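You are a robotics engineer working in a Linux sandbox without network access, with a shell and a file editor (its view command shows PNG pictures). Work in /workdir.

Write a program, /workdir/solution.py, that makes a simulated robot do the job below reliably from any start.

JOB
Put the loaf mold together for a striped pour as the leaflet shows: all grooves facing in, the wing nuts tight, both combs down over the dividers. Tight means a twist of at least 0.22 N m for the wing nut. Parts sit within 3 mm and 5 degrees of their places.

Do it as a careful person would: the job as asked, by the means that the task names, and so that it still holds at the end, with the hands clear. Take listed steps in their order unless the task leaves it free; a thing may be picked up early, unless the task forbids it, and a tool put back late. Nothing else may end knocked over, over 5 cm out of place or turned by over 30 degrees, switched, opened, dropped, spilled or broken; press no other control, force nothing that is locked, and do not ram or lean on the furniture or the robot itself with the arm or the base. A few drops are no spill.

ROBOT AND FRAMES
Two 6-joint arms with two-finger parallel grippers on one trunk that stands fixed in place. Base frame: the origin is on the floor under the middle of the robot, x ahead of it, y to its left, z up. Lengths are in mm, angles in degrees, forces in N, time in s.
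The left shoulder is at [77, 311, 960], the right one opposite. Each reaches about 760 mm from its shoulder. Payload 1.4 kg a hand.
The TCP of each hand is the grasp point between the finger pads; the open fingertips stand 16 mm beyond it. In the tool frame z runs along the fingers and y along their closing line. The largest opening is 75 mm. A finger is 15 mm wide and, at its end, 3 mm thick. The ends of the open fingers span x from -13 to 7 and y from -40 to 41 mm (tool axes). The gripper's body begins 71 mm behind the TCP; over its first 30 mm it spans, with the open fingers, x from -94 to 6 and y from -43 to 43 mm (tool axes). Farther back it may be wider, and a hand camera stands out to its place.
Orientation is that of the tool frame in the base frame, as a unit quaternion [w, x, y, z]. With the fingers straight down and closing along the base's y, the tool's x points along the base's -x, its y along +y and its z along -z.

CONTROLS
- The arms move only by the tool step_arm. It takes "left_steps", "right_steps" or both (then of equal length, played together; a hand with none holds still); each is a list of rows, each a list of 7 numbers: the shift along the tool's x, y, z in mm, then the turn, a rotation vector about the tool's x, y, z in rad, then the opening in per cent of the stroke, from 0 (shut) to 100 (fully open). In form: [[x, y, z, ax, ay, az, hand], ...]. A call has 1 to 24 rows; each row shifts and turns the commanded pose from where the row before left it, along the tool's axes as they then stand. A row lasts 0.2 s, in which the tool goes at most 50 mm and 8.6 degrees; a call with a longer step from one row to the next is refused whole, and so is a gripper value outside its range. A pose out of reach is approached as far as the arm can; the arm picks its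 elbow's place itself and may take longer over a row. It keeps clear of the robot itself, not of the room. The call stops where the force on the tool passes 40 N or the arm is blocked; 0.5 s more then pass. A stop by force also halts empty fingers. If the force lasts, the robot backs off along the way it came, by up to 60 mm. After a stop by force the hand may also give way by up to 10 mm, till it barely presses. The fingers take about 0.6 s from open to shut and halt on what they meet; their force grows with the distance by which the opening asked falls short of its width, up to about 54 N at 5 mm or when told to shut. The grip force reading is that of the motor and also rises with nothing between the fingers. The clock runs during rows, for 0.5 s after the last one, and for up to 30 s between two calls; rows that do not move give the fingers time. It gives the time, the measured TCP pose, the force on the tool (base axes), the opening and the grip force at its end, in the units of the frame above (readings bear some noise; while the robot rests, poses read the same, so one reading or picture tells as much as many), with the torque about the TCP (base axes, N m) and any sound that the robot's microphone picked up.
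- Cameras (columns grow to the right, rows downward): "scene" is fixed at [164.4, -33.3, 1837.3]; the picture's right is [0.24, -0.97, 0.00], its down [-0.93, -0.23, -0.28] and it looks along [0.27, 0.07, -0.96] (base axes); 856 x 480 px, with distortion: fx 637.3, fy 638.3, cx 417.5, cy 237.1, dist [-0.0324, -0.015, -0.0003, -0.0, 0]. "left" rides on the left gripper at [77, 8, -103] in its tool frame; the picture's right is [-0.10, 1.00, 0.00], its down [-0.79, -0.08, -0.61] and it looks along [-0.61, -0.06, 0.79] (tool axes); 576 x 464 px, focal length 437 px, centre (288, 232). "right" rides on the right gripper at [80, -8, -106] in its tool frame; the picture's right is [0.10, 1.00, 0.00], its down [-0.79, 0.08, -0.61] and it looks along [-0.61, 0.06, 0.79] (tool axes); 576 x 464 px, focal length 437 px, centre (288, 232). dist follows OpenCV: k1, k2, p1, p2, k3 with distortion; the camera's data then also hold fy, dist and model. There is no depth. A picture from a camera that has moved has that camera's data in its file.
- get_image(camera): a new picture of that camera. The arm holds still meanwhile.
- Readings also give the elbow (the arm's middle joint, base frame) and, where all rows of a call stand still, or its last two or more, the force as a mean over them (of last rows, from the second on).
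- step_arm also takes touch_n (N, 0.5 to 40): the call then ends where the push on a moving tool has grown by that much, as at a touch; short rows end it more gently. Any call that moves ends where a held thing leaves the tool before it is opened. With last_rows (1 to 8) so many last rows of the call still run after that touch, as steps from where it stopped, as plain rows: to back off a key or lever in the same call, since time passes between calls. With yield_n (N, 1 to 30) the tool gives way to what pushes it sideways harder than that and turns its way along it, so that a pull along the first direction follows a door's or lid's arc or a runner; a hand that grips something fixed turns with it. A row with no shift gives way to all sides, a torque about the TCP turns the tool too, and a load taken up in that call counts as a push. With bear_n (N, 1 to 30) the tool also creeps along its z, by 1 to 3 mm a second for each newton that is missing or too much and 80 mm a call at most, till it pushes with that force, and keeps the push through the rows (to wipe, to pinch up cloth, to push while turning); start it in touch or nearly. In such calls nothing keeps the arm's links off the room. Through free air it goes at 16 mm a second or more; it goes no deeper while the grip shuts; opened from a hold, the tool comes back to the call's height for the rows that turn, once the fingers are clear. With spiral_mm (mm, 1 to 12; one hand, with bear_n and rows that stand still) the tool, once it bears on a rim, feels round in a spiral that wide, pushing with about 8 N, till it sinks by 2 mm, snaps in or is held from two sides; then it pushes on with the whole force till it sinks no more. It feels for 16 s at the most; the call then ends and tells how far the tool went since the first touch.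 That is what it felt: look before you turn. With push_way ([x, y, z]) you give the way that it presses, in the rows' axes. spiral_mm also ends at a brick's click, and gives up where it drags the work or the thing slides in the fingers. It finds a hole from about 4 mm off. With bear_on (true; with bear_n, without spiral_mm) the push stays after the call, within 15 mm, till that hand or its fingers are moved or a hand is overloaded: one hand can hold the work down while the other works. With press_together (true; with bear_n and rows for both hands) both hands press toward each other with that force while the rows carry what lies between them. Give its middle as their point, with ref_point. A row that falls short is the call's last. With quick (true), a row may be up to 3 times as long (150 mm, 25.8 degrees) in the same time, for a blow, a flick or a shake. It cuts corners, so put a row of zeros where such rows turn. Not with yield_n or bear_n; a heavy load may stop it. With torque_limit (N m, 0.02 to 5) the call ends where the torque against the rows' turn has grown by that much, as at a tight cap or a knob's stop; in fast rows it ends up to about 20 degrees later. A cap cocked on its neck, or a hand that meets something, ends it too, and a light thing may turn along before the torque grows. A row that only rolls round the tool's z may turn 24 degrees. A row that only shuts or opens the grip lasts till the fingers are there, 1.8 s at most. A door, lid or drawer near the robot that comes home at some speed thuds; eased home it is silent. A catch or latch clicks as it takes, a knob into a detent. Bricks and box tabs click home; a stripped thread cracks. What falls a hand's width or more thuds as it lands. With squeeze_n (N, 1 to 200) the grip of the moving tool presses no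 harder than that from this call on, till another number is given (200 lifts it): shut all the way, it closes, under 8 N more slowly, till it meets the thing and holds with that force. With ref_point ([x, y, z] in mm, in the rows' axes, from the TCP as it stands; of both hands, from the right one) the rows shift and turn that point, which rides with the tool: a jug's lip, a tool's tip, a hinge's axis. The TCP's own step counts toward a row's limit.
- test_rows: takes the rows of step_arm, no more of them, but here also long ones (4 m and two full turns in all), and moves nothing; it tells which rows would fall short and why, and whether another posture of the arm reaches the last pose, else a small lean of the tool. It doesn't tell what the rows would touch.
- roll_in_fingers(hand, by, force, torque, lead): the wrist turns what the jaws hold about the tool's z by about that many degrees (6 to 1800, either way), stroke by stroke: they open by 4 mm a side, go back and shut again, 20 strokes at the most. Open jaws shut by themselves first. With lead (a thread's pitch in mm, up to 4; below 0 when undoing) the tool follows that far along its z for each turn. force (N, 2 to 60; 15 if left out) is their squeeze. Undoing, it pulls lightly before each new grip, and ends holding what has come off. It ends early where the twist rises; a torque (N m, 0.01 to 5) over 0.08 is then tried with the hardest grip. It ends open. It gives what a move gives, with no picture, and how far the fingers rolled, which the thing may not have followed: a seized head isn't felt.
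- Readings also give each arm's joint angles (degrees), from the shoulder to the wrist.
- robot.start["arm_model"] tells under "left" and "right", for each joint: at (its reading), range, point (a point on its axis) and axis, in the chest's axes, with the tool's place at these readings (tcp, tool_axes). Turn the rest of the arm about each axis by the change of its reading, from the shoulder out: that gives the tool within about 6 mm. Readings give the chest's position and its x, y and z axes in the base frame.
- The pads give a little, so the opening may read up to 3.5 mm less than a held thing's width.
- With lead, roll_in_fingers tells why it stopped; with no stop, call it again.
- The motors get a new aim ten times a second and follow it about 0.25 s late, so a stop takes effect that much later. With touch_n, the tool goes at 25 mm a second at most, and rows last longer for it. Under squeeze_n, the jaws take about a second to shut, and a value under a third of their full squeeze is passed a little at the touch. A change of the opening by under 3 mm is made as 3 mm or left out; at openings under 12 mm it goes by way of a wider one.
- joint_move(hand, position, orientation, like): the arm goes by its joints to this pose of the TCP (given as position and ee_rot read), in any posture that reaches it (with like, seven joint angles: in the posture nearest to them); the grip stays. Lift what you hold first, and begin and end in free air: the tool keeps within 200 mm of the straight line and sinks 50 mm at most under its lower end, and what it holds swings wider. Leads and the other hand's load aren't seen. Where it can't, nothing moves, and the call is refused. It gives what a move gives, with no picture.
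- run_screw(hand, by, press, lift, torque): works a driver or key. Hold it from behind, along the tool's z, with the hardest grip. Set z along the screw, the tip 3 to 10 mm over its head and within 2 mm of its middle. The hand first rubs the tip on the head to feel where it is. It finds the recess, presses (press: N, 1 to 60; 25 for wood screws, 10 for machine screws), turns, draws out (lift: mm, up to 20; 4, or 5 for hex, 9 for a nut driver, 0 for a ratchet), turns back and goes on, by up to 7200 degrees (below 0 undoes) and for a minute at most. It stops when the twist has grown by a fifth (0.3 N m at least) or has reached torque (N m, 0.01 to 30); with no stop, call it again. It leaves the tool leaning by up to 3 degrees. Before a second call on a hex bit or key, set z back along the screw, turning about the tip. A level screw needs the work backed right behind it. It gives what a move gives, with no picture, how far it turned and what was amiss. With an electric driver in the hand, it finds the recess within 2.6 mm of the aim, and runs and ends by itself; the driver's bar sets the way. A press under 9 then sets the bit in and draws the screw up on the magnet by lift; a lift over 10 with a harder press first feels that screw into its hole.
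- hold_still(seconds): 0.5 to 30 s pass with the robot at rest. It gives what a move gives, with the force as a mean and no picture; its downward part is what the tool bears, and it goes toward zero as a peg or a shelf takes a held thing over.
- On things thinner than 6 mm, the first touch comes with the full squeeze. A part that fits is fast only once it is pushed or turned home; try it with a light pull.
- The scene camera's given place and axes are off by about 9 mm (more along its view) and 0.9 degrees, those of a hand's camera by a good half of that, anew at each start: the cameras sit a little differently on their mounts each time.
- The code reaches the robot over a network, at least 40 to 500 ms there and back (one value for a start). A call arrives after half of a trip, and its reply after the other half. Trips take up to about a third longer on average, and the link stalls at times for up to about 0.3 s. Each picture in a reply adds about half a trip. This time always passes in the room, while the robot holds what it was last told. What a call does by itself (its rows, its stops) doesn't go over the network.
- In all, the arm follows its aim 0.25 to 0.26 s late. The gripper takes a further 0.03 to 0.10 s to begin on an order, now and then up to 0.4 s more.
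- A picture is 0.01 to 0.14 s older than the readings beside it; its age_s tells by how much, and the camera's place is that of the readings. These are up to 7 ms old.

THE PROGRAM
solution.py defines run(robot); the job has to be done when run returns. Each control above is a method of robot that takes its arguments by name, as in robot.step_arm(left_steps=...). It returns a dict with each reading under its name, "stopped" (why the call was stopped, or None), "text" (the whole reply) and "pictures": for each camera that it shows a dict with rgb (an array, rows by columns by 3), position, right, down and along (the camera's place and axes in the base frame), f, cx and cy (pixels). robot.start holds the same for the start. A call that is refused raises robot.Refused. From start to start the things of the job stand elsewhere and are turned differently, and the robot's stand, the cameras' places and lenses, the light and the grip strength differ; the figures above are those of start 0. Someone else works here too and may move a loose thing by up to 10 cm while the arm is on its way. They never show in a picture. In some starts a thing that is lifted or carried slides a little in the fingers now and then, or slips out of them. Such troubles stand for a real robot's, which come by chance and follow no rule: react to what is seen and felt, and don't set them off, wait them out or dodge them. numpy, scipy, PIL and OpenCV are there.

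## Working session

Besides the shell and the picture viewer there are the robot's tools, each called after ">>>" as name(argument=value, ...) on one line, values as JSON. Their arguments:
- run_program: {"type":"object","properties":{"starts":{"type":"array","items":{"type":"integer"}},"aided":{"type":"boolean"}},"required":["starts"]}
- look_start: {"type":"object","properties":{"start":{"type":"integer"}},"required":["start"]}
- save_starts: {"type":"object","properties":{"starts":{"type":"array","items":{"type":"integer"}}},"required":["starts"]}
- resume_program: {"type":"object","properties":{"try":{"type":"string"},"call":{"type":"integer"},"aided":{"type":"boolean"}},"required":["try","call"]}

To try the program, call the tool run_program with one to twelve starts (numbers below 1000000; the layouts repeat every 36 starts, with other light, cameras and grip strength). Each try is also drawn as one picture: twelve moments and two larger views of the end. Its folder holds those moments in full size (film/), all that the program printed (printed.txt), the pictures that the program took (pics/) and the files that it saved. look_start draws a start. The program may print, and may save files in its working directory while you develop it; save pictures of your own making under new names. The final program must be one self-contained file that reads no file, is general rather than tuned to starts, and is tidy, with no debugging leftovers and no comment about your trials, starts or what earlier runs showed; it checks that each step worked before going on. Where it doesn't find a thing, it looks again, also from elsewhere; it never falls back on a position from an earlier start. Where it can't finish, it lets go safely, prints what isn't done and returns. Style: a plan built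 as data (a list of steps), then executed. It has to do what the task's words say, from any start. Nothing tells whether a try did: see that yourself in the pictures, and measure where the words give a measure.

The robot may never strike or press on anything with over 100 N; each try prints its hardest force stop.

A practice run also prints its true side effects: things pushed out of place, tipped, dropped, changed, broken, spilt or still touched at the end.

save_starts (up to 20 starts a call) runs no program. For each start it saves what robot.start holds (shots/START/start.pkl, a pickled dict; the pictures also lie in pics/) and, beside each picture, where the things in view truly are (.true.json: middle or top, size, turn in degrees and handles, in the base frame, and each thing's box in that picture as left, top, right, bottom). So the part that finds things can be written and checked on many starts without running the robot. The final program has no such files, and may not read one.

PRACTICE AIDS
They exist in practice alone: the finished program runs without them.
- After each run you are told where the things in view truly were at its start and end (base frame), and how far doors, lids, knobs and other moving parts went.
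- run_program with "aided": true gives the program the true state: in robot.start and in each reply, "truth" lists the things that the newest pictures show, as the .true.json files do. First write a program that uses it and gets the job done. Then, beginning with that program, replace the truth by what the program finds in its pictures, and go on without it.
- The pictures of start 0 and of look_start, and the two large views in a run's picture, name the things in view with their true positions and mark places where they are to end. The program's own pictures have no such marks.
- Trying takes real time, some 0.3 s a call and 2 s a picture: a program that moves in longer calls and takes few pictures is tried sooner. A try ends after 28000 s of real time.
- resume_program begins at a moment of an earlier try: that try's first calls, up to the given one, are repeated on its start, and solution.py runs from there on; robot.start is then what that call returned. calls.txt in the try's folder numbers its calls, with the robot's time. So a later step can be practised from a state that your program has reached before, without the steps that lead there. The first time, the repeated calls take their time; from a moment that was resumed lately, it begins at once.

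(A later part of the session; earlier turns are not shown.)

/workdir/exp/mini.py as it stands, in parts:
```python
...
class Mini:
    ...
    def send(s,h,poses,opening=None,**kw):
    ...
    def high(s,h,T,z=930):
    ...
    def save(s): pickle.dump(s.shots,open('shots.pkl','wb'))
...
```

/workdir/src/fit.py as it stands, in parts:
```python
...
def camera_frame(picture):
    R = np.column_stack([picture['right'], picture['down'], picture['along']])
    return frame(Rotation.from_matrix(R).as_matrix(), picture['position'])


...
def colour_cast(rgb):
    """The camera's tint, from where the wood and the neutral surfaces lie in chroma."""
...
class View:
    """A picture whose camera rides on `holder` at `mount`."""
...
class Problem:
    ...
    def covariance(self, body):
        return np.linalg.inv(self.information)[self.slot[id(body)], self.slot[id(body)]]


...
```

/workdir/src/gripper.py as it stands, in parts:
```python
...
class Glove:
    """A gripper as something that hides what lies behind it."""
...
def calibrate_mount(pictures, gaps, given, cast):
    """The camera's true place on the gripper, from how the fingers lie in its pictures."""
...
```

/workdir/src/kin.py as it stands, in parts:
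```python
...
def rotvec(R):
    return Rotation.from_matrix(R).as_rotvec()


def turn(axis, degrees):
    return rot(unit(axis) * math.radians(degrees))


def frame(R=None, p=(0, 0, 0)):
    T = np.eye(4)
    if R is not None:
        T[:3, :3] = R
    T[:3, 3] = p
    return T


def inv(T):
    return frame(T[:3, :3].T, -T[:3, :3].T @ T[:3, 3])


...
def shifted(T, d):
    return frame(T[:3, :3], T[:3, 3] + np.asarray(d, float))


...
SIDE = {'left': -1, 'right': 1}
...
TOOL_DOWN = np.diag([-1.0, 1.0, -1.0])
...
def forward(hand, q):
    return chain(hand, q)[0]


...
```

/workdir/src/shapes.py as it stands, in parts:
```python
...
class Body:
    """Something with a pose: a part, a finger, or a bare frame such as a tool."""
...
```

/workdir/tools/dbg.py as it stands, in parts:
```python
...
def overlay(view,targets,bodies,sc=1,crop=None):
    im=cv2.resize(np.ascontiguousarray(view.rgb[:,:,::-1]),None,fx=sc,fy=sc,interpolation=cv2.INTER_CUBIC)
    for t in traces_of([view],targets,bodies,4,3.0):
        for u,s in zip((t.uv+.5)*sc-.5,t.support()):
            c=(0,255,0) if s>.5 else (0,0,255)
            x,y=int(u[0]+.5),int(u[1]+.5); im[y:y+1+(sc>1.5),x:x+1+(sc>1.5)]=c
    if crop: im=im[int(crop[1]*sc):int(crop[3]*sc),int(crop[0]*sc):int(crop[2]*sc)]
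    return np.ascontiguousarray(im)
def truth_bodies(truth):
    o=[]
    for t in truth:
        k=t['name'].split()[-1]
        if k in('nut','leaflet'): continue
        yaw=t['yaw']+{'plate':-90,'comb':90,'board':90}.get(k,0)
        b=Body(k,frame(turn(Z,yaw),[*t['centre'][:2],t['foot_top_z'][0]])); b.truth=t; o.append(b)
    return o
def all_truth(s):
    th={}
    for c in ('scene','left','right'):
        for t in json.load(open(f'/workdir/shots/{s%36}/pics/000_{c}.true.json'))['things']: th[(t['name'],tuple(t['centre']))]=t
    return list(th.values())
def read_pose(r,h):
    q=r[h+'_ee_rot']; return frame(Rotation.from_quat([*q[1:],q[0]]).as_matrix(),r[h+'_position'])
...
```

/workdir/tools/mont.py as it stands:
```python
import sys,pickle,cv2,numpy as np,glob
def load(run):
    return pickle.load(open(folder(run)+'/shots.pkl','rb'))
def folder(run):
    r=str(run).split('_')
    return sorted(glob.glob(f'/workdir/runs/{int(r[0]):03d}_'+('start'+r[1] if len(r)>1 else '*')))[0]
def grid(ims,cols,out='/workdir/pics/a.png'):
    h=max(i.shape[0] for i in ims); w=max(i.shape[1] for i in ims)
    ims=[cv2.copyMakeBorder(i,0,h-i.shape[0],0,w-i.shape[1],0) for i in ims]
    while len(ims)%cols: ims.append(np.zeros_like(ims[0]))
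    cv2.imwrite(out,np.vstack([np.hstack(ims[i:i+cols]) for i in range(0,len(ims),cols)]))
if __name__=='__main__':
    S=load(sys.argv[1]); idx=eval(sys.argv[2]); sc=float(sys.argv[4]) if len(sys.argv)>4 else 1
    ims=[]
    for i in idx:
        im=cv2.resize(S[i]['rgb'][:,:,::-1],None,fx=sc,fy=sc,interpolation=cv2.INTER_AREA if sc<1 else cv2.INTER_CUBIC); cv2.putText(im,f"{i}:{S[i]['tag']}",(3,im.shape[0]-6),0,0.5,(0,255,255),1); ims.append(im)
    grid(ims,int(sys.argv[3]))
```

```bash
cd /workdir; ls -la --time-style=full-iso runs/006_start0 runs/006_start8 | head -30; cat > exp/t_play.py <<'E'
for f in ('src/kin','src/shapes','src/fit','src/gripper','tools/dbg'): exec(open(f'/workdir/{f}.py').read())
for r in ('6_0','6_8'):
  L=pickle.load(open(folder(r)+'/log.pkl','rb'))
  for h in SIDE:
    M=[l for l in L if l[1]==h]
    if h=='left':
      for l in M[:43]:
        if r=='6_0' or l[0]=='wait': print(l[0],round(l[2][0]-M[0][2][0],1),l[2]-l[3],l[5],l[6])
    Q=np.array([l[2] for l in M]); E=Q-np.array([l[3] for l in M]); S=np.sign(np.diff(Q,axis=0,prepend=Q[:1])); near=np.array([l[0]=='near' for l in M])
    print(r,h)
    for j in range(6):
        print(j,'+',E[near&(S[:,j]>0),j].mean().round(2),E[near&(S[:,j]>0),j].std().round(2),'-',E[near&(S[:,j]<0),j].mean().round(2),E[near&(S[:,j]<0),j].std().round(2))
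E
python3 exp/t_play.py
```

```text
runs/006_start0:
total 1416
drwxr-xr-x 4 agent agent    4096 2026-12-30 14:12:26.552635020 +0000 .
drwxr-xr-x 8 agent agent    4096 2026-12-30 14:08:53.916627248 +0000 ..
-rw-r--r-- 1 agent agent    5934 1970-01-01 00:00:00.000000000 +0000 calls.txt
drwxr-xr-x 2 agent agent    4096 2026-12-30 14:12:26.524635019 +0000 film
-rw-r--r-- 1 agent agent 1338083 1970-01-01 00:00:00.000000000 +0000 film.png
-rw-r--r-- 1 agent agent   67851 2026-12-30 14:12:17.272634681 +0000 log.pkl
drwxr-xr-x 2 agent agent    4096 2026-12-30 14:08:54.230467452 +0000 pics
-rw-r--r-- 1 agent agent     742 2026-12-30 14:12:17.272634681 +0000 printed.txt
-rw-r--r-- 1 agent agent    8590 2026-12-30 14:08:53.921147450 +0000 solution.py

runs/006_start8:
total 1364
drwxr-xr-x 4 agent agent    4096 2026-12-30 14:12:16.192634641 +0000 .
drwxr-xr-x 8 agent agent    4096 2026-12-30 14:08:53.916627248 +0000 ..
-rw-r--r-- 1 agent agent    5924 1970-01-01 00:00:00.000000000 +0000 calls.txt
drwxr-xr-x 2 agent agent    4096 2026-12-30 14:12:16.152634640 +0000 film
-rw-r--r-- 1 agent agent 1282473 1970-01-01 00:00:00.000000000 +0000 film.png
-rw-r--r-- 1 agent agent   67851 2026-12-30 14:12:07.700634331 +0000 log.pkl
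drwxr-xr-x 2 agent agent    4096 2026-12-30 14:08:54.079637371 +0000 pics
-rw-r--r-- 1 agent agent     755 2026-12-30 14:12:07.700634331 +0000 printed.txt
-rw-r--r-- 1 agent agent    8590 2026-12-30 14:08:53.780823199 +0000 solution.py
tri 0.0 [ 0.01  0.28  0.17 -0.1   0.19  0.35] [-0.2, -0.9, 0.4] 3.5
tri 0.2 [ 0.22  0.46 -0.04  0.31  0.41  0.2 ] [0.2, -0.9, 0.2] 4.3
tri 0.4 [ 0.11  0.38 -0.01  0.36  0.24  0.34] [-0.1, 0.4, 0.9] 5.2
tri 0.6 [-0.    0.2   0.04 -0.21  0.09 -0.12] [0.8, -0.6, -0.6] 6.1
tri 0.8 [0.16 0.2  0.11 0.08 0.25 0.15] [0.0, 0.6, 1.4] 6.9
tri 1.0 [ 0.21  0.29 -0.06  0.12  0.36  0.18] [-2.2, 0.0, -0.1] 7.9
tri 1.2 [0.05 0.14 0.08 0.14 0.2  0.27] [-0.3, -0.1, 0.2] 8.7
tri 1.4 [ 0.16  0.3  -0.14  0.29  0.29  0.36] [-1.0, 0.1, -0.2] 9.6
tri 1.6 [ 0.05  0.35 -0.02  0.22  0.08  0.15] [0.5, 0.1, 0.0] 10.5
tri 1.8 [ 0.08  0.1  -0.01 -0.08  0.13  0.37] [-0.4, 0.8, -0.1] 11.3
tri 2.0 [ 0.26  0.25 -0.15  0.28  0.39  0.42] [-1.0, -0.1, 0.3] 12.2
tri 1.8 [ 0.02  0.01 -0.22 -0.15  0.11  0.18] [-0.4, -0.1, -0.2] 13.1
tri 1.6 [-0.07 -0.04 -0.34 -0.07  0.01  0.11] [-1.1, -0.1, -0.7] 14.0
tri 1.4 [-0.06 -0.12 -0.29  0.01 -0.11  0.02] [-0.6, -0.9, 0.3] 14.9
tri 1.2 [-0.07 -0.37  0.06 -0.36 -0.02  0.01] [1.1, -0.9, 0.4] 15.8
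tri 1.0 [-0.11 -0.5   0.03 -0.41 -0.07 -0.15] [1.1, -1.0, 0.8] 16.7
tri 0.8 [-0.03 -0.19 -0.3   0.17 -0.08 -0.15] [-0.8, -0.2, 0.1] 17.6
tri 0.6 [-0.27 -0.38 -0.2  -0.13 -0.35 -0.37] [-0.2, -0.3, -0.6] 18.4
tri 0.4 [-0.23 -0.34 -0.1  -0.04 -0.22  0.01] [-0.2, -0.1, 0.2] 19.3
tri 0.2 [-0.23 -0.43  0.13 -0.34 -0.52 -0.19] [1.4, -0.6, -0.2] 20.3
tri 0.0 [-0.17 -0.3  -0.31 -0.11 -0.22 -0.28] [-0.5, -0.2, 0.0] 21.2
tri -0.2 [-0.04 -0.27 -0.22 -0.13 -0.07 -0.29] [-1.4, 0.2, 0.1] 22.1
tri -0.4 [-0.21 -0.26 -0.27 -0.21 -0.25 -0.33] [0.7, -0.6, -0.8] 22.9
tri -0.6 [-0.19 -0.28 -0.27 -0.1  -0.1  -0.33] [0.1, -0.6, -0.8] 23.8
tri -0.8 [-0.31 -0.3  -0.23 -0.26 -0.33  0.03] [-0.1, -0.2, -0.1] 24.6
tri -1.0 [-0.22 -0.2  -0.51  0.11 -0.21 -0.13] [-0.2, 0.9, -0.1] 25.5
tri -1.2 [-0.17 -0.17 -0.14  0.   -0.22 -0.2 ] [0.5, -0.3, -0.1] 26.4
tri -1.4 [-0.11 -0.37 -0.02 -0.35 -0.25 -0.05] [1.1, -0.8, 0.8] 27.3
tri -1.6 [-0.14 -0.13 -0.34  0.03 -0.16 -0.22] [0.7, 0.1, -0.6] 28.2
tri -1.8 [-0.24 -0.4  -0.11 -0.31 -0.38 -0.32] [0.5, 0.4, 0.6] 29.1
tri -2.0 [-0.1  -0.39 -0.29 -0.02  0.    0.09] [-0.4, -0.2, -1.2] 29.9
tri -1.8 [-0.19 -0.13 -0.24  0.23 -0.02 -0.08] [0.9, -0.5, -0.1] 30.8
tri -1.6 [-0.01  0.06 -0.03 -0.08  0.08  0.22] [-0.8, -0.3, 0.4] 31.6
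tri -1.4 [ 0.13  0.17 -0.02  0.14  0.13 -0.08] [1.2, -0.1, 0.1] 32.5
tri -1.2 [ 0.09  0.35 -0.07  0.35  0.23  0.12] [1.8, -0.2, 0.6] 33.4
tri -1.0 [ 0.03  0.28 -0.17 -0.12  0.2   0.19] [1.2, 0.3, -1.2] 34.2
tri -0.8 [ 0.15  0.13  0.2  -0.14  0.26  0.43] [0.3, 0.1, 1.0] 35.1
tri -0.6 [0.08 0.28 0.07 0.15 0.17 0.05] [-0.3, 0.3, -0.2] 35.9
tri -0.4 [ 0.13  0.1   0.11 -0.14  0.13  0.22] [0.6, -1.4, 0.0] 36.8
tri -0.2 [0.31 0.25 0.08 0.1  0.27 0.4 ] [0.2, -0.5, 0.4] 37.6
tri 0.0 [ 0.17  0.32 -0.19  0.24  0.28  0.03] [-2.2, 0.1, 0.3] 38.5
wait 0.0 [ 0.17  0.32 -0.19  0.24  0.28  0.03] [0.4, 0.6, -0.1] 41.4
wait 0.0 [ 0.15  0.32 -0.18  0.24  0.28  0.02] [-0.8, 0.5, 0.5] 44.2
6_0 left
0 + 0.11 0.09 - -0.29 0.12
1 + 0.29 0.2 - -0.32 0.18
2 + 0.13 0.24 - -0.34 0.2
3 + 0.25 0.18 - -0.13 0.18
4 + 0.15 0.13 - -0.23 0.12
5 + 0.17 0.15 - -0.29 0.18
6_0 right
0 + 0.14 0.1 - -0.16 0.09
1 + 0.29 0.12 - -0.5 0.19
2 + 0.31 0.22 - -0.17 0.21
3 + 0.15 0.17 - -0.19 0.16
4 + 0.22 0.12 - -0.24 0.14
5 + 0.19 0.12 - -0.13 0.13
wait 0.0 [ 0.19  0.42 -0.2   0.38  0.25  0.18] [-0.6, 0.0, 0.3] 36.2
wait 0.0 [ 0.12  0.4  -0.18  0.34  0.12  0.13] [0.4, -1.1, 0.4] 38.9
6_8 left
0 + 0.19 0.18 - -0.32 0.19
1 + 0.41 0.21 - -0.25 0.28
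2 + -0.04 0.3 - -0.31 0.2
3 + 0.25 0.26 - -0.1 0.25
4 + 0.22 0.14 - -0.3 0.14
5 + 0.15 0.19 - -0.32 0.19
6_8 right
0 + 0.17 0.16 - -0.21 0.17
1 + 0.23 0.2 - -0.48 0.29
2 + 0.29 0.33 - -0.24 0.38
3 + 0.18 0.24 - -0.18 0.28
4 + 0.14 0.14 - -0.26 0.14
5 + 0.29 0.22 - -0.14 0.16
```

```bash
cd /workdir; cat > exp/t_play2.py <<'E'
for f in ('src/kin','src/shapes','src/fit','src/gripper','tools/dbg'): exec(open(f'/workdir/{f}.py').read())
for r in ('6_0','6_8'):
  L=pickle.load(open(folder(r)+'/log.pkl','rb'))
  h='left'; M=[l for l in L if l[1]==h]
  print(np.std([l[3]-l[4] for l in M],0))
  for l in M[:24]:
      A,B=forward(h,l[2]),forward(h,l[3])
      print(round(l[2][0]-M[0][2][0],1),l[4],l[2]-l[4],A[:3,3]-B[:3,3],np.degrees(rotvec(A[:3,:3]@B[:3,:3].T)))
E
python3 exp/t_play2.py
```

```text
[0.04 0.07 0.08 0.08 0.06 0.06]
0.0 [15.5 19.8 98.3 47.1 93.7 14.7] [ 0.05  0.29  0.13 -0.09  0.28  0.34] [-0.6  0.4 -2.5] [0.18 0.29 0.37]
0.2 [15.5 19.9 98.5 47.1 93.8 15. ] [0.25 0.39 0.13 0.11 0.38 0.24] [-1.56  0.03 -2.7 ] [0.53 0.59 0.07]
0.4 [15.9 20.1 98.8 47.1 94.2 15.1] [0.05 0.39 0.03 0.31 0.18 0.34] [-1.82  0.28 -2.38] [0.34 0.64 0.28]
0.6 [16.1 20.5 99.1 47.7 94.4 15.7] [ 0.05  0.19 -0.07 -0.09  0.18 -0.06] [ 0.5   0.25 -1.33] [ 0.12  0.01 -0.1 ]
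0.8 [16.2 20.7 99.1 47.7 94.5 15.7] [0.15 0.19 0.13 0.11 0.28 0.14] [-1.19 -0.06 -1.65] [0.31 0.3  0.04]
1.0 [16.4 20.8 99.5 47.9 94.6 15.9] [ 0.15  0.29 -0.07  0.11  0.38  0.14] [-0.59 -0.25 -1.45] [0.39 0.23 0.04]
1.2 [16.7 21.2 99.5 48.1 95.1 16. ] [0.05 0.09 0.13 0.11 0.08 0.24] [-1.1   0.37 -1.22] [0.23 0.28 0.25]
1.4 [ 16.8  21.2 100.   48.   95.1  16.2] [ 0.15  0.29 -0.17  0.41  0.28  0.24] [-0.81 -0.18 -1.16] [0.33 0.33 0.25]
1.6 [ 17.1  21.4 100.1  48.4  95.5  16.5] [ 0.05  0.29 -0.07  0.21  0.08  0.14] [-1.24  0.18 -1.97] [0.21 0.49 0.11]
1.8 [ 17.3  21.8 100.2  48.9  95.6  16.5] [ 0.05  0.09  0.03 -0.09  0.18  0.34] [ 0.22 -0.44 -0.55] [ 0.07 -0.04  0.3 ]
2.0 [ 17.3  21.8 100.7  48.6  95.6  16.6] [ 0.25  0.29 -0.27  0.41  0.38  0.44] [-0.82 -0.54 -0.81] [0.41 0.23 0.21]
1.8 [ 17.3  21.8 100.6  48.8  95.6  16.6] [ 0.05  0.09 -0.37  0.01  0.18  0.24] [ 1.82 -0.54  0.85] [-0.04 -0.38  0.17]
1.6 [ 17.2  21.7 100.3  48.7  95.5  16.5] [-0.05 -0.01 -0.27 -0.09  0.08  0.14] [ 2.26 -0.32  1.63] [-0.14 -0.43  0.17]
1.4 [ 17.   21.7 100.1  48.4  95.5  16.5] [-0.05 -0.21 -0.27  0.01 -0.12 -0.06] [ 1.69 -0.48  1.94] [-0.23 -0.36  0.06]
1.2 [16.8 21.6 99.7 48.5 95.2 16.3] [-0.05 -0.31 -0.07 -0.29 -0.02 -0.06] [ 1.7  -0.13  1.98] [-0.21 -0.64  0.07]
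1.0 [16.7 21.6 99.4 48.4 95.1 16.2] [-0.15 -0.51  0.03 -0.39 -0.12 -0.16] [ 2.21 -0.05  2.85] [-0.29 -0.81 -0.05]
0.8 [16.4 21.2 99.4 47.8 94.9 16. ] [-0.05 -0.31 -0.17  0.01 -0.12 -0.16] [ 1.11 -0.26  2.45] [-0.14 -0.28 -0.13]
0.6 [16.4 21.1 99.2 47.8 94.9 16. ] [-0.25 -0.41 -0.17 -0.19 -0.32 -0.36] [2.2  0.35 3.17] [-0.44 -0.57 -0.17]
0.4 [16.2 20.7 99.  47.4 94.6 15.5] [-0.25 -0.21 -0.17  0.01 -0.22 -0.06] [1.28 0.48 2.52] [-0.34 -0.4   0.19]
0.2 [16.  20.6 98.6 47.4 94.6 15.4] [-0.25 -0.31  0.03 -0.19 -0.42 -0.16] [ 1.14 -0.17  2.1 ] [-0.61 -0.47 -0.08]
0.0 [15.7 20.5 98.6 47.2 94.1 15.3] [-0.15 -0.41 -0.17 -0.19 -0.12 -0.26] [ 2.5 -0.   3.3] [-0.33 -0.64 -0.16]
-0.2 [15.4 20.1 98.5 46.9 93.9 15.2] [-0.05 -0.21 -0.27 -0.09 -0.12 -0.36] [ 1.94 -0.21  2.73] [-0.15 -0.58 -0.26]
-0.4 [15.4 19.9 98.4 46.7 93.8 14.9] [-0.25 -0.21 -0.37 -0.09 -0.22 -0.26] [2.68 0.19 2.99] [-0.34 -0.66 -0.17]
-0.6 [15.1 19.7 98.2 46.4 93.5 14.7] [-0.15 -0.21 -0.37  0.01 -0.12 -0.26] [2.3  0.62 3.08] [-0.17 -0.61 -0.16]
[0.04 0.05 0.07 0.06 0.06 0.06]
0.0 [15.8 19.4 99.4 46.8 94.  15. ] [-0.25  0.69 -0.97  0.21 -0.02  0.04] [4.2 0.1 0.5] [-0.14 -0.18  0.21]
0.2 [16.  19.8 99.2 47.  94.2 15.1] [-0.25  0.49 -0.57  0.21 -0.02  0.14] [ 2.14  1.03 -0.4 ] [0.03 0.12 0.35]
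0.4 [16.  20.  99.2 47.  94.4 15.5] [-0.05  0.49 -0.37  0.41 -0.02 -0.06] [ 0.38  0.38 -0.78] [0.14 0.3  0.02]
0.6 [16.1 20.1 99.5 47.  94.5 15.5] [ 0.05  0.59 -0.47  0.61  0.08  0.14] [-0.5   0.25 -1.53] [0.32 0.7  0.16]
0.8 [16.2 20.5 99.5 47.4 94.5 15.5] [ 0.15  0.39 -0.27  0.41  0.28  0.34] [-0.59 -0.46 -1.15] [0.28 0.52 0.27]
1.0 [16.4 20.7 99.6 47.7 94.7 15.7] [ 0.15  0.39 -0.17  0.31  0.28  0.34] [-0.69  0.05 -1.55] [0.25 0.34 0.26]
1.2 [16.6 20.8 99.8 47.9 95.  16.2] [ 0.15  0.49 -0.17  0.31  0.18  0.04] [-1.   -0.43 -2.12] [ 0.27  0.52 -0.09]
1.4 [16.7 21.3 99.8 48.2 95.  16.2] [0.25 0.19 0.03 0.21 0.38 0.24] [-1.21 -0.48 -1.36] [0.47 0.22 0.03]
1.6 [ 17.1  21.3 100.1  48.3  95.3  16.5] [ 0.05  0.39 -0.07  0.31  0.28  0.14] [-1.24  0.98 -2.17] [0.44 0.49 0.13]
1.8 [ 17.4  21.7 100.2  48.8  95.7  16.7] [-0.05  0.19  0.03  0.01  0.08  0.14] [-0.58  0.66 -1.25] [0.08 0.31 0.08]
2.0 [ 17.5  21.7 100.6  48.6  95.8  16.8] [ 0.05  0.39 -0.17  0.41  0.18  0.24] [-1.02  0.46 -1.31] [0.3  0.46 0.21]
1.8 [ 17.3  21.8 100.6  48.6  95.7  16.7] [ 0.05  0.09 -0.37  0.21  0.08  0.14] [ 1.12 -0.44  0.65] [ 0.09 -0.04  0.08]
1.6 [ 17.1  21.7 100.5  48.5  95.5  16.8] [ 0.05 -0.01 -0.47  0.11  0.08 -0.16] [ 2.36 -0.42  2.23] [-0.01 -0.43 -0.04]
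1.4 [ 17.2  21.6 100.5  48.3  95.6  16.8] [-0.25 -0.11 -0.67  0.11 -0.22 -0.36] [3.39 0.02 3.54] [-0.33 -0.58 -0.07]
1.2 [17.1 21.5 99.9 48.3 95.5 16.7] [-0.35 -0.21 -0.27 -0.09 -0.32 -0.46] [3.1  0.37 2.58] [-0.41 -0.52 -0.18]
1.0 [17.  21.3 99.5 48.3 95.5 16.5] [-0.45 -0.21 -0.07 -0.29 -0.52 -0.46] [2.61 1.05 1.75] [-0.52 -0.45 -0.07]
0.8 [16.6 21.2 99.5 47.9 95.  16.3] [-0.25 -0.31 -0.27 -0.09 -0.22 -0.46] [2.11 0.44 2.95] [-0.35 -0.51 -0.28]
0.6 [16.5 21.1 99.2 47.7 95.  15.7] [-0.35 -0.41 -0.17 -0.09 -0.42 -0.06] [2.3  0.65 3.47] [-0.6  -0.58  0.16]
0.4 [16.1 20.9 99.  47.5 94.6 15.6] [-0.15 -0.41 -0.17 -0.09 -0.22 -0.16] [ 2.18 -0.22  3.52] [-0.42 -0.63 -0.05]
0.2 [16.1 20.6 98.7 47.6 94.6 15.6] [-0.35 -0.31 -0.07 -0.39 -0.42 -0.36] [2.44 0.53 2.6 ] [-0.61 -0.58 -0.08]
0.0 [15.9 20.5 98.5 47.3 94.5 15.4] [-0.35 -0.41 -0.07 -0.29 -0.52 -0.36] [1.8 0.4 2.4] [-0.55 -0.52 -0.19]
-0.2 [15.6 20.3 98.4 46.9 93.9 14.9] [-0.25 -0.41 -0.17 -0.09 -0.12 -0.06] [1.94 0.99 3.63] [-0.32 -0.59  0.18]
-0.4 [15.5 20.3 98.1 46.7 93.9 14.8] [-0.35 -0.61 -0.07 -0.09 -0.32 -0.16] [1.58 0.99 3.89] [-0.49 -0.66  0.04]
-0.6 [14.9 20.1 98.  46.4 93.5 14.5] [ 0.05 -0.61 -0.17  0.01 -0.12 -0.06] [ 1.1  -0.48  4.38] [-0.17 -0.72 -0.16]
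```

```bash
cd /workdir; cat > exp/e5.py <<'E'
def run(robot):
    m=Mini(robot)
    h='left'
    for o in (100,80,60,40):
        m.send(h,[m.cmd[h]]*3,o); m.shot(h,f'open{o}')
    m.send(h,[m.cmd[h]]*3,100)
    T=frame(turn(Y,-15)@TOOL_DOWN,[440,40,880]); m.high(h,T); T0=T
    def shot(tag): m.shot(h,tag)['cmd']=m.cmd[h].copy()
    shot('s')
    for d,n in (([0,0,-.5],14),([.5,0,0],14),([-.5,0,0],14),([0,.5,0],10),([0,-.1,0],10)):
        for k in range(n):
            T=shifted(T,d); m.send(h,[T]); shot('s')
    m.save()
E
cat src/kin.py exp/mini.py exp/e5.py > solution.py
```

```text
(no output)
```

>>> run_program(starts=[8], aided=true)

```text
start 8: the program ran to its end; ended at 64 s after 136 calls; force stops 0; side effects: none; picture: runs/007_start8/film.png
truly, at the start (base frame, mm): mold base middle [439.0, 12.0, 789.0], turned -83.0 degrees; long wall middle [384.0, 439.0, 780.0], turned -164.0 degrees; grooved end plate middle [449.0, 256.0, 783.0], turned -87.0 degrees; long wall middle [381.0, 326.0, 783.0], turned 3.0 degrees; grooved end plate middle [320.0, 250.0, 783.0], turned -87.0 degrees; divider middle [420.0, -210.0, 790.0], turned 0.0 degrees; divider middle [420.0, -250.0, 790.0], turned 0.0 degrees; divider middle [420.0, -290.0, 790.0], turned 0.0 degrees; spacer comb middle [435.0, -347.0, 767.0], turned -90.0 degrees; spacer comb middle [434.0, -392.0, 767.0], turned -90.0 degrees; wing nut middle [272.0, -79.0, 747.0], turned 137.0 degrees; wing nut middle [205.0, -440.0, 747.0], turned -155.0 degrees; wing nut middle [215.0, -221.0, 747.0], turned 67.0 degrees; wing nut middle [309.0, -484.0, 747.0], turned 174.0 degrees; mold wall board middle [382.0, 298.0, 750.0], turned -87.0 degrees; mold divider board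 middle [395.0, -307.0, 754.0], turned -90.0 degrees
truly, at the end (base frame, mm): mold base middle [439.0, 12.0, 789.0], turned -83.0 degrees; long wall middle [384.0, 439.0, 780.0], turned -164.0 degrees; long wall middle [381.0, 326.0, 783.0], turned 3.0 degrees; grooved end plate middle [320.0, 250.0, 783.0], turned -87.0 degrees; divider middle [420.0, -210.0, 790.0], turned 0.0 degrees; divider middle [420.0, -250.0, 790.0], turned 0.0 degrees; divider middle [420.0, -290.0, 790.0], turned 0.0 degrees; spacer comb middle [435.0, -347.0, 767.0], turned -90.0 degrees; spacer comb middle [434.0, -392.0, 767.0], turned -90.0 degrees; wing nut middle [272.0, -79.0, 747.0], turned 137.0 degrees; wing nut middle [205.0, -440.0, 747.0], turned -155.0 degrees; wing nut middle [215.0, -221.0, 747.0], turned 67.0 degrees; wing nut middle [309.0, -484.0, 747.0], turned 174.0 degrees; loaf mold leaflet middle [688.0, -31.0, 873.0], turned -100.0 degrees; mold wall board middle [382.0, 298.0, 750.0], turned -87.0 degrees; mold divider board middle [395.0, -307.0, 754.0], turned -90.0 degrees
```

```bash
cd /workdir; cat > exp/t_play3.py <<'E'
for f in ('src/kin','src/shapes','src/fit','src/gripper','tools/dbg'): exec(open(f'/workdir/{f}.py').read())
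S=load('7'); h='left'
M=inv(read_pose(S[0]['read'],h))@camera_frame(S[0]); cast=np.median([colour_cast(s['rgb']) for s in S[:8]],0)
M,sup=calibrate_mount(S[:4],[s['read'][h+'_finger_gap'] for s in S[:4]],M,cast)
bodies=truth_bodies(all_truth(8)); off=np.eye(4); first=None
for s in S[4:]:
    R=read_pose(s['read'],h); tool=Body('tool',R@off); v=View(s,tool,M,cast); v.blockers=[Glove(tool,75)]
    P=fit([v],bodies,bodies,[Tie(tool,None,R,8,3)],50 if first is None else 10); off=inv(R)@tool.T
    if first is None: first=(s['cmd'],R,tool.T); print(np.sqrt(np.diag(P.covariance(tool)))*[1,1,1,57,57,57]); grid([overlay(v,bodies,bodies)],1)
    d=[np.concatenate([A[:3,3]-B[:3,3],np.degrees(rotvec(A[:3,:3]@B[:3,:3].T))]) for A,B in zip((s['cmd'],R,tool.T),first)]
    print(d[0][:3],d[1],d[2])
E
python3 exp/t_play3.py
```

```text
[0.41 0.26 0.17 0.08 0.17 0.07]
[0. 0. 0.] [0. 0. 0. 0. 0. 0.] [0. 0. 0. 0. 0. 0.]
[ 0.  -0.  -0.5] [-0.2   0.7  -0.8  -0.02  0.    0.11] [-0.12  0.05 -1.11  0.01 -0.02  0.01]
[ 0. -0. -1.] [-0.1   1.7  -1.8   0.08  0.11  0.24] [-0.61  0.23 -2.16  0.08  0.02  0.05]
[ 0.  -0.  -1.5] [-0.2   1.7  -2.2   0.08  0.11  0.24] [-0.71  0.32 -2.77  0.09  0.03  0.05]
[ 0. -0. -2.] [ 0.    1.8  -3.8   0.08  0.11  0.24] [-0.73  0.35 -4.18  0.07 -0.    0.07]
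[ 0.  -0.  -2.5] [-0.8   2.2  -5.3   0.1   0.23  0.13] [-1.26  0.69 -5.56  0.16  0.14  0.11]
[ 0. -0. -3.] [-0.5   2.5  -5.1   0.2   0.23  0.26] [-1.42  0.71 -5.68  0.17  0.06  0.09]
[ 0.  -0.  -3.5] [-0.5   2.6  -5.2   0.2   0.23  0.26] [-1.29  0.75 -5.66  0.17  0.11  0.1 ]
[ 0. -0. -4.] [-0.6   2.6  -6.6   0.2   0.23  0.26] [-1.44  0.84 -6.77  0.16  0.12  0.12]
[ 0.  -0.  -4.5] [-0.7   2.6  -6.6   0.2   0.23  0.26] [-1.44  0.86 -6.81  0.17  0.12  0.13]
[ 0. -0. -5.] [-0.5   2.8  -6.7   0.2   0.23  0.26] [-1.44  0.83 -6.82  0.18  0.12  0.15]
[ 0.  -0.  -5.5] [ 0.    2.7  -6.5   0.08  0.11  0.24] [-0.93  0.61 -6.86  0.09  0.02  0.12]
[ 0. -0. -6.] [ 0.3   2.4  -7.3   0.08  0.11  0.24] [-0.65  0.4  -7.72  0.08 -0.03  0.13]
[ 0.  -0.  -6.5] [-0.4   2.7  -8.6   0.2   0.23  0.26] [-1.14  0.69 -8.9   0.17  0.1   0.19]
[ 0. -0. -7.] [-0.5   2.7  -8.8   0.2   0.23  0.26] [-1.23  0.76 -9.    0.17  0.04  0.17]
[ 0.5 -0.  -7. ] [ 0.    2.5  -8.8   0.08  0.11  0.24] [-0.83  0.56 -9.04  0.09 -0.07  0.16]
[ 1. -0. -7.] [  0.1    3.1  -10.3    0.2    0.23   0.26] [ -0.7    0.87 -10.56   0.24   0.14   0.21]
[ 1.5 -0.  -7. ] [  0.3    3.4  -10.2    0.18   0.23   0.37] [ -0.49   1.12 -10.59   0.22   0.11   0.22]
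[ 2. -0. -7.] [  1.9    3.8  -10.6    0.18   0.23   0.37] [  0.63   1.74 -11.19   0.25   0.07   0.25]
[ 2.5 -0.  -7. ] [  1.9    3.8  -10.6    0.18   0.23   0.37] [  0.53   1.79 -11.32   0.25  -0.02   0.23]
[ 3. -0. -7.] [  2.     3.8  -10.6    0.18   0.23   0.37] [  0.77   1.78 -11.14   0.25   0.09   0.26]
[ 3.5 -0.  -7. ] [  2.     3.8  -10.6    0.18   0.23   0.37] [  0.91   1.82 -11.13   0.24   0.12   0.26]
[ 4. -0. -7.] [  3.8    3.1  -10.4    0.18   0.11   0.37] [  1.94   1.07 -10.67   0.15  -0.09   0.24]
[ 4.5 -0.  -7. ] [  3.9    2.8  -10.     0.07   0.     0.36] [  2.81   1.04 -10.44   0.09  -0.09   0.21]
[ 5. -0. -7.] [ 3.9   2.7  -9.2   0.07  0.    0.36] [ 2.91  0.93 -9.83  0.08 -0.17  0.21]
[ 5.5 -0.  -7. ] [  5.     2.8  -10.1    0.18   0.11   0.37] [  3.96   0.95 -10.5    0.1   -0.17   0.18]
[ 6. -0. -7.] [ 5.    2.7  -9.9   0.07  0.    0.36] [  4.05   0.95 -10.45   0.1   -0.14   0.2 ]
[ 6.5 -0.  -7. ] [ 6.1   2.6  -9.8   0.18 -0.    0.37] [  5.02   0.88 -10.24   0.14  -0.16   0.22]
[ 7. -0. -7.] [ 6.1   2.6  -9.8   0.18 -0.    0.37] [  5.08   0.94 -10.24   0.14  -0.16   0.21]
[ 6.5 -0.  -7. ] [ 6.1   2.6  -9.8   0.18 -0.    0.37] [  5.2    0.92 -10.19   0.14  -0.12   0.23]
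[ 6. -0. -7.] [ 6.    2.5  -9.8   0.18 -0.    0.37] [  5.19   1.07 -10.18   0.12  -0.12   0.18]
[ 5.5 -0.  -7. ] [ 5.9   2.8  -9.6   0.18 -0.    0.37] [  5.01   1.15 -10.32   0.15  -0.08   0.22]
[ 5. -0. -7.] [  5.3    2.9  -10.4    0.3    0.11   0.39] [  4.33   1.64 -11.05   0.23   0.     0.2 ]
[ 4.5 -0.  -7. ] [  5.2    2.9  -10.4    0.3    0.11   0.39] [  4.34   1.61 -11.06   0.24   0.02   0.23]
[ 4. -0. -7.] [  3.9    3.6  -11.4    0.3    0.35   0.39] [  3.54   2.25 -12.02   0.4    0.37   0.27]
[ 3.5 -0.  -7. ] [  3.3    4.8  -13.1    0.4    0.47   0.51] [  2.51   2.93 -13.97   0.55   0.58   0.29]
[ 3. -0. -7.] [  2.7    4.1  -13.5    0.41   0.58   0.4 ] [  2.24   2.87 -14.14   0.57   0.46   0.32]
[ 2.5 -0.  -7. ] [  2.7    4.1  -13.5    0.41   0.58   0.4 ] [  2.23   2.85 -14.13   0.58   0.47   0.33]
[ 2. -0. -7.] [  1.7    4.1  -13.7    0.54   0.58   0.3 ] [  1.94   3.23 -14.48   0.59   0.63   0.33]
[ 1.5 -0.  -7. ] [  1.7    4.2  -13.7    0.54   0.58   0.3 ] [  1.95   3.24 -14.47   0.6    0.63   0.33]
[ 1. -0. -7.] [  0.9    4.1  -14.2    0.43   0.58   0.29] [  1.41   3.45 -14.78   0.62   0.72   0.45]
[ 0.5 -0.  -7. ] [  0.8    4.1  -14.2    0.54   0.58   0.3 ] [  1.46   3.45 -14.75   0.62   0.76   0.46]
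[ 0. -0. -7.] [  0.9    4.7  -14.8    0.41   0.58   0.4 ] [  0.91   3.71 -15.18   0.62   0.69   0.46]
[ 0.   0.5 -7. ] [  1.1    5.1  -14.9    0.41   0.58   0.4 ] [  0.99   3.67 -15.11   0.64   0.77   0.49]
[ 0.  1. -7.] [  0.7    5.2  -14.4    0.41   0.58   0.4 ] [  0.71   3.89 -14.53   0.6    0.73   0.49]
[ 0.   1.5 -7. ] [ -0.3    5.4  -13.7    0.41   0.58   0.4 ] [  0.25   4.21 -14.12   0.58   0.72   0.48]
[ 0.  2. -7.] [ -0.1    5.7  -14.     0.41   0.58   0.4 ] [ -0.11   4.5  -14.44   0.6    0.7    0.45]
[ 0.   2.5 -7. ] [ -0.2    6.6  -13.     0.4    0.58   0.51] [ -0.61   5.   -13.63   0.56   0.69   0.39]
[ 0.  3. -7.] [ -0.8    6.7  -13.9    0.41   0.58   0.4 ] [ -1.08   5.13 -14.25   0.61   0.67   0.42]
[ 0.   3.5 -7. ] [ -0.8    6.7  -13.9    0.41   0.58   0.4 ] [ -0.99   5.09 -14.18   0.61   0.73   0.45]
[ 0.  4. -7.] [ -1.4    7.5  -13.1    0.4    0.58   0.51] [ -1.47   5.41 -13.32   0.62   0.79   0.5 ]
[ 0.   4.5 -7. ] [ -1.2    8.   -13.6    0.4    0.58   0.51] [ -1.74   5.76 -13.9    0.61   0.76   0.42]
[ 0.  5. -7.] [ -1.1    8.1  -13.2    0.4    0.47   0.51] [ -1.59   5.72 -13.5    0.61   0.74   0.42]
[ 0.   4.9 -7. ] [ -2.1    8.5  -13.6    0.41   0.58   0.4 ] [ -2.48   6.4  -13.85   0.62   0.76   0.4 ]
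[ 0.   4.8 -7. ] [ -1.9    8.8  -13.8    0.4    0.58   0.51] [ -2.51   6.51 -13.87   0.61   0.76   0.39]
[ 0.   4.7 -7. ] [ -1.9    8.7  -13.7    0.4    0.58   0.51] [ -2.56   6.54 -13.87   0.61   0.71   0.38]
[ 0.   4.6 -7. ] [ -1.9    8.7  -13.7    0.4    0.58   0.51] [ -2.54   6.55 -13.85   0.61   0.71   0.38]
[ 0.   4.5 -7. ] [ -2.2    7.6  -13.1    0.41   0.47   0.4 ] [ -2.17   6.34 -13.44   0.54   0.6    0.37]
[ 0.   4.4 -7. ] [ -1.8    8.4  -13.1    0.4    0.47   0.51] [ -2.15   6.33 -13.38   0.55   0.58   0.37]
[ 0.   4.3 -7. ] [ -1.8    8.4  -13.1    0.4    0.47   0.51] [ -1.97   6.31 -13.31   0.55   0.63   0.37]
[ 0.   4.2 -7. ] [ -1.7    8.4  -13.1    0.4    0.47   0.51] [ -2.05   6.38 -13.33   0.53   0.58   0.37]
[ 0.   4.1 -7. ] [ -1.7    8.4  -13.     0.4    0.47   0.51] [ -1.71   6.23 -13.13   0.54   0.71   0.42]
[ 0.  4. -7.] [ -0.4    7.2  -11.6    0.3    0.24   0.39] [ -0.84   5.77 -11.66   0.34   0.35   0.31]
```

```bash
cd /workdir
cat > exp/t_stat.py <<'E'
for f in ('src/kin','src/shapes','src/fit','src/gripper','tools/dbg'): exec(open(f'/workdir/{f}.py').read())
for s in range(36):
    T=all_truth(s); g=lambda n:[t for t in T if t['name'].endswith(n)]
    L=g('leaflet'); b=g('base'); B=sorted(g('board'),key=lambda t:-t['centre'][1])
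    f=lambda t:'%d,%d@%d'%(*t['centre'][:2],t['yaw'])
    print(s,'base',*map(f,b),'| brd',*map(f,B),'| leaf',*[(f(t),t['size'],t['tilt'],t['foot_top_z']) for t in L],'| walls',*[f(t)+'t%d'%t['tilt'] for t in g('wall')],'| nuts',*map(f,g('nut')))
E
python3 exp/t_stat.py; python3 - <<'E'
import cv2,sys
sys.path.insert(0,'/workdir/tools')
from mont import grid
grid([cv2.resize(cv2.imread(f'/workdir/shots/{s}/pics/000_scene.png'),None,fx=.55,fy=.55,interpolation=cv2.INTER_AREA) for s in (1,3,4,5,7,10,13,15,16,18,20,25,29,33,34,35)],4)
E
```

```text
0 base 456,103@27 | brd 483,392@-91 481,-210@-90 | leaf | walls 508,485@-177t0 484,420@-1t0 | nuts 496,-351@34 321,-348@76 642,-183@-111 324,-178@73
1 base 458,-57@-85 | brd 431,240@-90 440,-366@-90 | leaf | walls 451,415@51t3 431,268@0t0 | nuts 421,-236@-103 362,-494@170 324,-155@45 265,-442@136
2 base 414,138@-80 | brd 381,440@-90 381,-160@-90 | leaf ('672,137@-85', [420.0, 193.0, 265.0], 0, [740.0, 1005.0]) | walls 405,600@136t3 381,468@0t0 | nuts 269,-295@2 230,-41@-76 465,-303@-105
3 base 465,-25@-91 | brd 481,333@-94 460,-321@-86 | leaf | walls 458,498@-48t3 427,356@-173t0 | nuts 624,-45@-71 295,-153@34 387,-494@165 481,-491@-152
4 base 502,29@17 | brd 524,366@-87 535,-260@-90 | leaf | walls 503,548@-168t90 523,394@3t0 | nuts 621,-388@-93 457,-294@142 378,-184@-155 471,-392@150
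5 base 514,127@-81 | brd 486,-161@-91 | leaf | walls 443,553@173t0 478,483@5t0 | nuts 367,99@-127 321,-256@-81 471,-318@-79 298,-122@-122
6 base 434,97@-15 | brd 431,430@-91 431,-160@-90 | leaf | walls 385,650@-30t0 431,458@-1t0 | nuts 274,267@-12 272,-76@158 366,-349@-144 523,-320@158
7 base 436,16@-93 | brd 428,310@-82 431,-310@-90 | leaf | walls 472,475@26t6 437,330@-173t0 | nuts 282,-390@-27 265,-168@-96 354,-454@-93 407,-179@40
8 base 439,12@-83 | brd 382,298@-87 395,-307@-90 | leaf | walls 384,439@-164t8 381,326@3t0 | nuts 272,-79@137 205,-440@-155 215,-221@67 309,-484@174
9 base 427,71@-88 | brd 379,403@-89 381,-210@-90 | leaf | walls 373,574@33t4 346,402@0t0 | nuts 216,-364@-169 197,-148@80 315,-248@-172 213,7@124
10 base 545,28@-92 | brd 476,343@-87 473,-261@-96 | leaf | walls 456,225@-174t0 475,371@3t0 | nuts 362,96@23 391,-358@114 373,6@143 331,-37@-101
11 base 560,113@-90 | brd 521,433@-82 531,-210@-90 | leaf | walls 515,584@29t6 480,443@-6t0 | nuts 357,-344@51 410,67@-104 389,-116@86 556,-363@77
12 base 474,24@-97 | brd 427,381@-90 431,-260@-90 | leaf | walls 407,530@-164t6 427,409@0t0 | nuts 273,-50@-40 330,23@-128 391,-400@117 257,-172@-100
13 base 487,-9@-53 | brd 479,296@-86 485,-318@-91 | leaf | walls 459,467@-179t90 477,324@4t0 | nuts 307,-212@18 605,-445@-154 302,-147@-8
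14 base 570,-5@-76 | brd 531,290@-90 531,-310@-90 | leaf | walls 484,442@5t0 540,293@173t0 | nuts 428,85@81 373,-20@167 565,-463@-91 448,-417@-70
15 base 565,15@-88 | brd 532,315@-86 531,-310@-90 | leaf | walls 587,467@-146t5 530,343@4t0 | nuts 560,-457@-161 373,-399@35 432,-123@128 636,-437@97
16 base 400,50@-80 | brd 428,349@-85 404,-260@-91 | leaf | walls 363,263@5t0 394,378@13t0 | nuts 316,-289@-42 373,-426@-151 270,-420@42 516,-428@12
17 base 413,-24@-96 | brd 382,269@-94 377,-310@-89 | leaf | walls 482,480@152t0 384,297@-4t0 | nuts 190,-269@-93 233,24@-138 196,-114@142 309,-427@-89
18 base 521,-70@-97 | brd 481,240@-90 471,-361@-87 | leaf | walls 519,411@179t0 475,261@-9t0 | nuts 335,-366@-21 404,-497@-12 327,-479@96 334,-181@137
19 base 530,30@-91 | brd 481,340@-90 481,-260@-90 | leaf | walls 426,449@-161t0 481,368@0t0 | nuts 312,-101@26 366,-372@0 302,-248@79 493,-398@139
20 base 368,-28@39 | brd 377,281@-86 381,-360@-90 | leaf | walls 411,364@-175t0 375,309@4t0 | nuts 295,-412@13 297,-472@163 223,-322@3 379,-521@-35
21 base 528,80@30 | brd 530,391@-94 540,-208@-89 | leaf | walls 570,537@23t5 532,418@-4t0 | nuts 357,-110@-152 388,-178@-58 495,-374@-159 366,-340@172
22 base 418,-36@162 | brd 422,262@-99 441,-319@-92 | leaf | walls 459,432@-64t3 475,273@171t0 | nuts 366,-370@26 321,-480@86 249,-245@-103 278,-375@146
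23 base 555,90@-83 | brd 531,393@-88 531,-210@-90 | leaf | walls 616,468@1t0 530,421@2t0 | nuts 397,-175@26 420,3@-33 496,-361@47 375,-247@-178
24 base 387,134@-91 | brd 384,470@-88 381,-160@-90 | leaf | walls 358,586@180t0 429,490@-7t0 | nuts 225,111@177 446,-321@125 256,56@-171 288,-328@-67
25 base 366,-38@6 | brd 383,267@-92 381,-310@-90 | leaf | walls 324,413@177t0 384,295@-2t0 | nuts 226,-382@-70 390,-453@-50 218,-467@62 318,-478@-127
26 base 581,-12@88 | brd 531,290@-90 531,-310@-90 | leaf | walls 559,440@-163t6 552,323@-4t0 | nuts 400,-167@-168 402,-66@172 403,-493@-169 396,-272@-141
27 base 464,43@94 | brd 425,351@-86 431,-260@-90 | leaf | walls 454,530@-57t3 423,378@4t0 | nuts 338,-108@70 265,-321@115 263,-411@-115
28 base 482,30@-6 | brd 481,279@-93 481,-310@-90 | leaf | walls 547,393@-170t0 427,302@163t0 | nuts 302,83@22 431,-462@-12 556,-466@-135 295,-92@-100
29 base 362,-51@-19 | brd 384,313@-94 381,-310@-90 | leaf | walls 380,205@-6t0 386,341@-4t0 | nuts 230,-428@-75 408,-456@-13 481,-440@58 306,-445@65
30 base 360,43@-15 | brd 378,362@-89 381,-260@-90 | leaf | walls 401,529@-129t3 378,390@1t0 | nuts 241,-212@-139 284,-411@-132 354,-433@94
31 base 470,86@-80 | brd 480,377@-87 481,-210@-90 | leaf | walls 486,558@164t0 489,377@178t0 | nuts 396,-355@126 322,-275@-170 318,-183@-100
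32 base 508,-34@-91 | brd 431,240@-90 429,-363@-90 | leaf | walls 385,383@-23t6 431,268@0t0 | nuts 393,-225@66 285,-133@-8 330,-193@-31 272,-422@-9
33 base 508,33@78 | brd 534,347@-91 522,-268@-91 | leaf | walls 582,518@172t90 534,375@-1t0 | nuts 657,-116@-122 372,-380@2 465,-427@39 539,-431@-29
34 base 462,82@-85 | brd 420,435@-79 442,-213@-93 | leaf | walls 287,128@93t0 414,462@11t0 | nuts 302,-33@104 242,-257@-85 319,-182@-57 250,-126@144
35 base 514,71@161 | brd 527,340@-86 | leaf | walls 640,431@10t0 525,368@4t0 | nuts 527,-409@38 422,-398@104 351,-245@60 467,-351@-172
```

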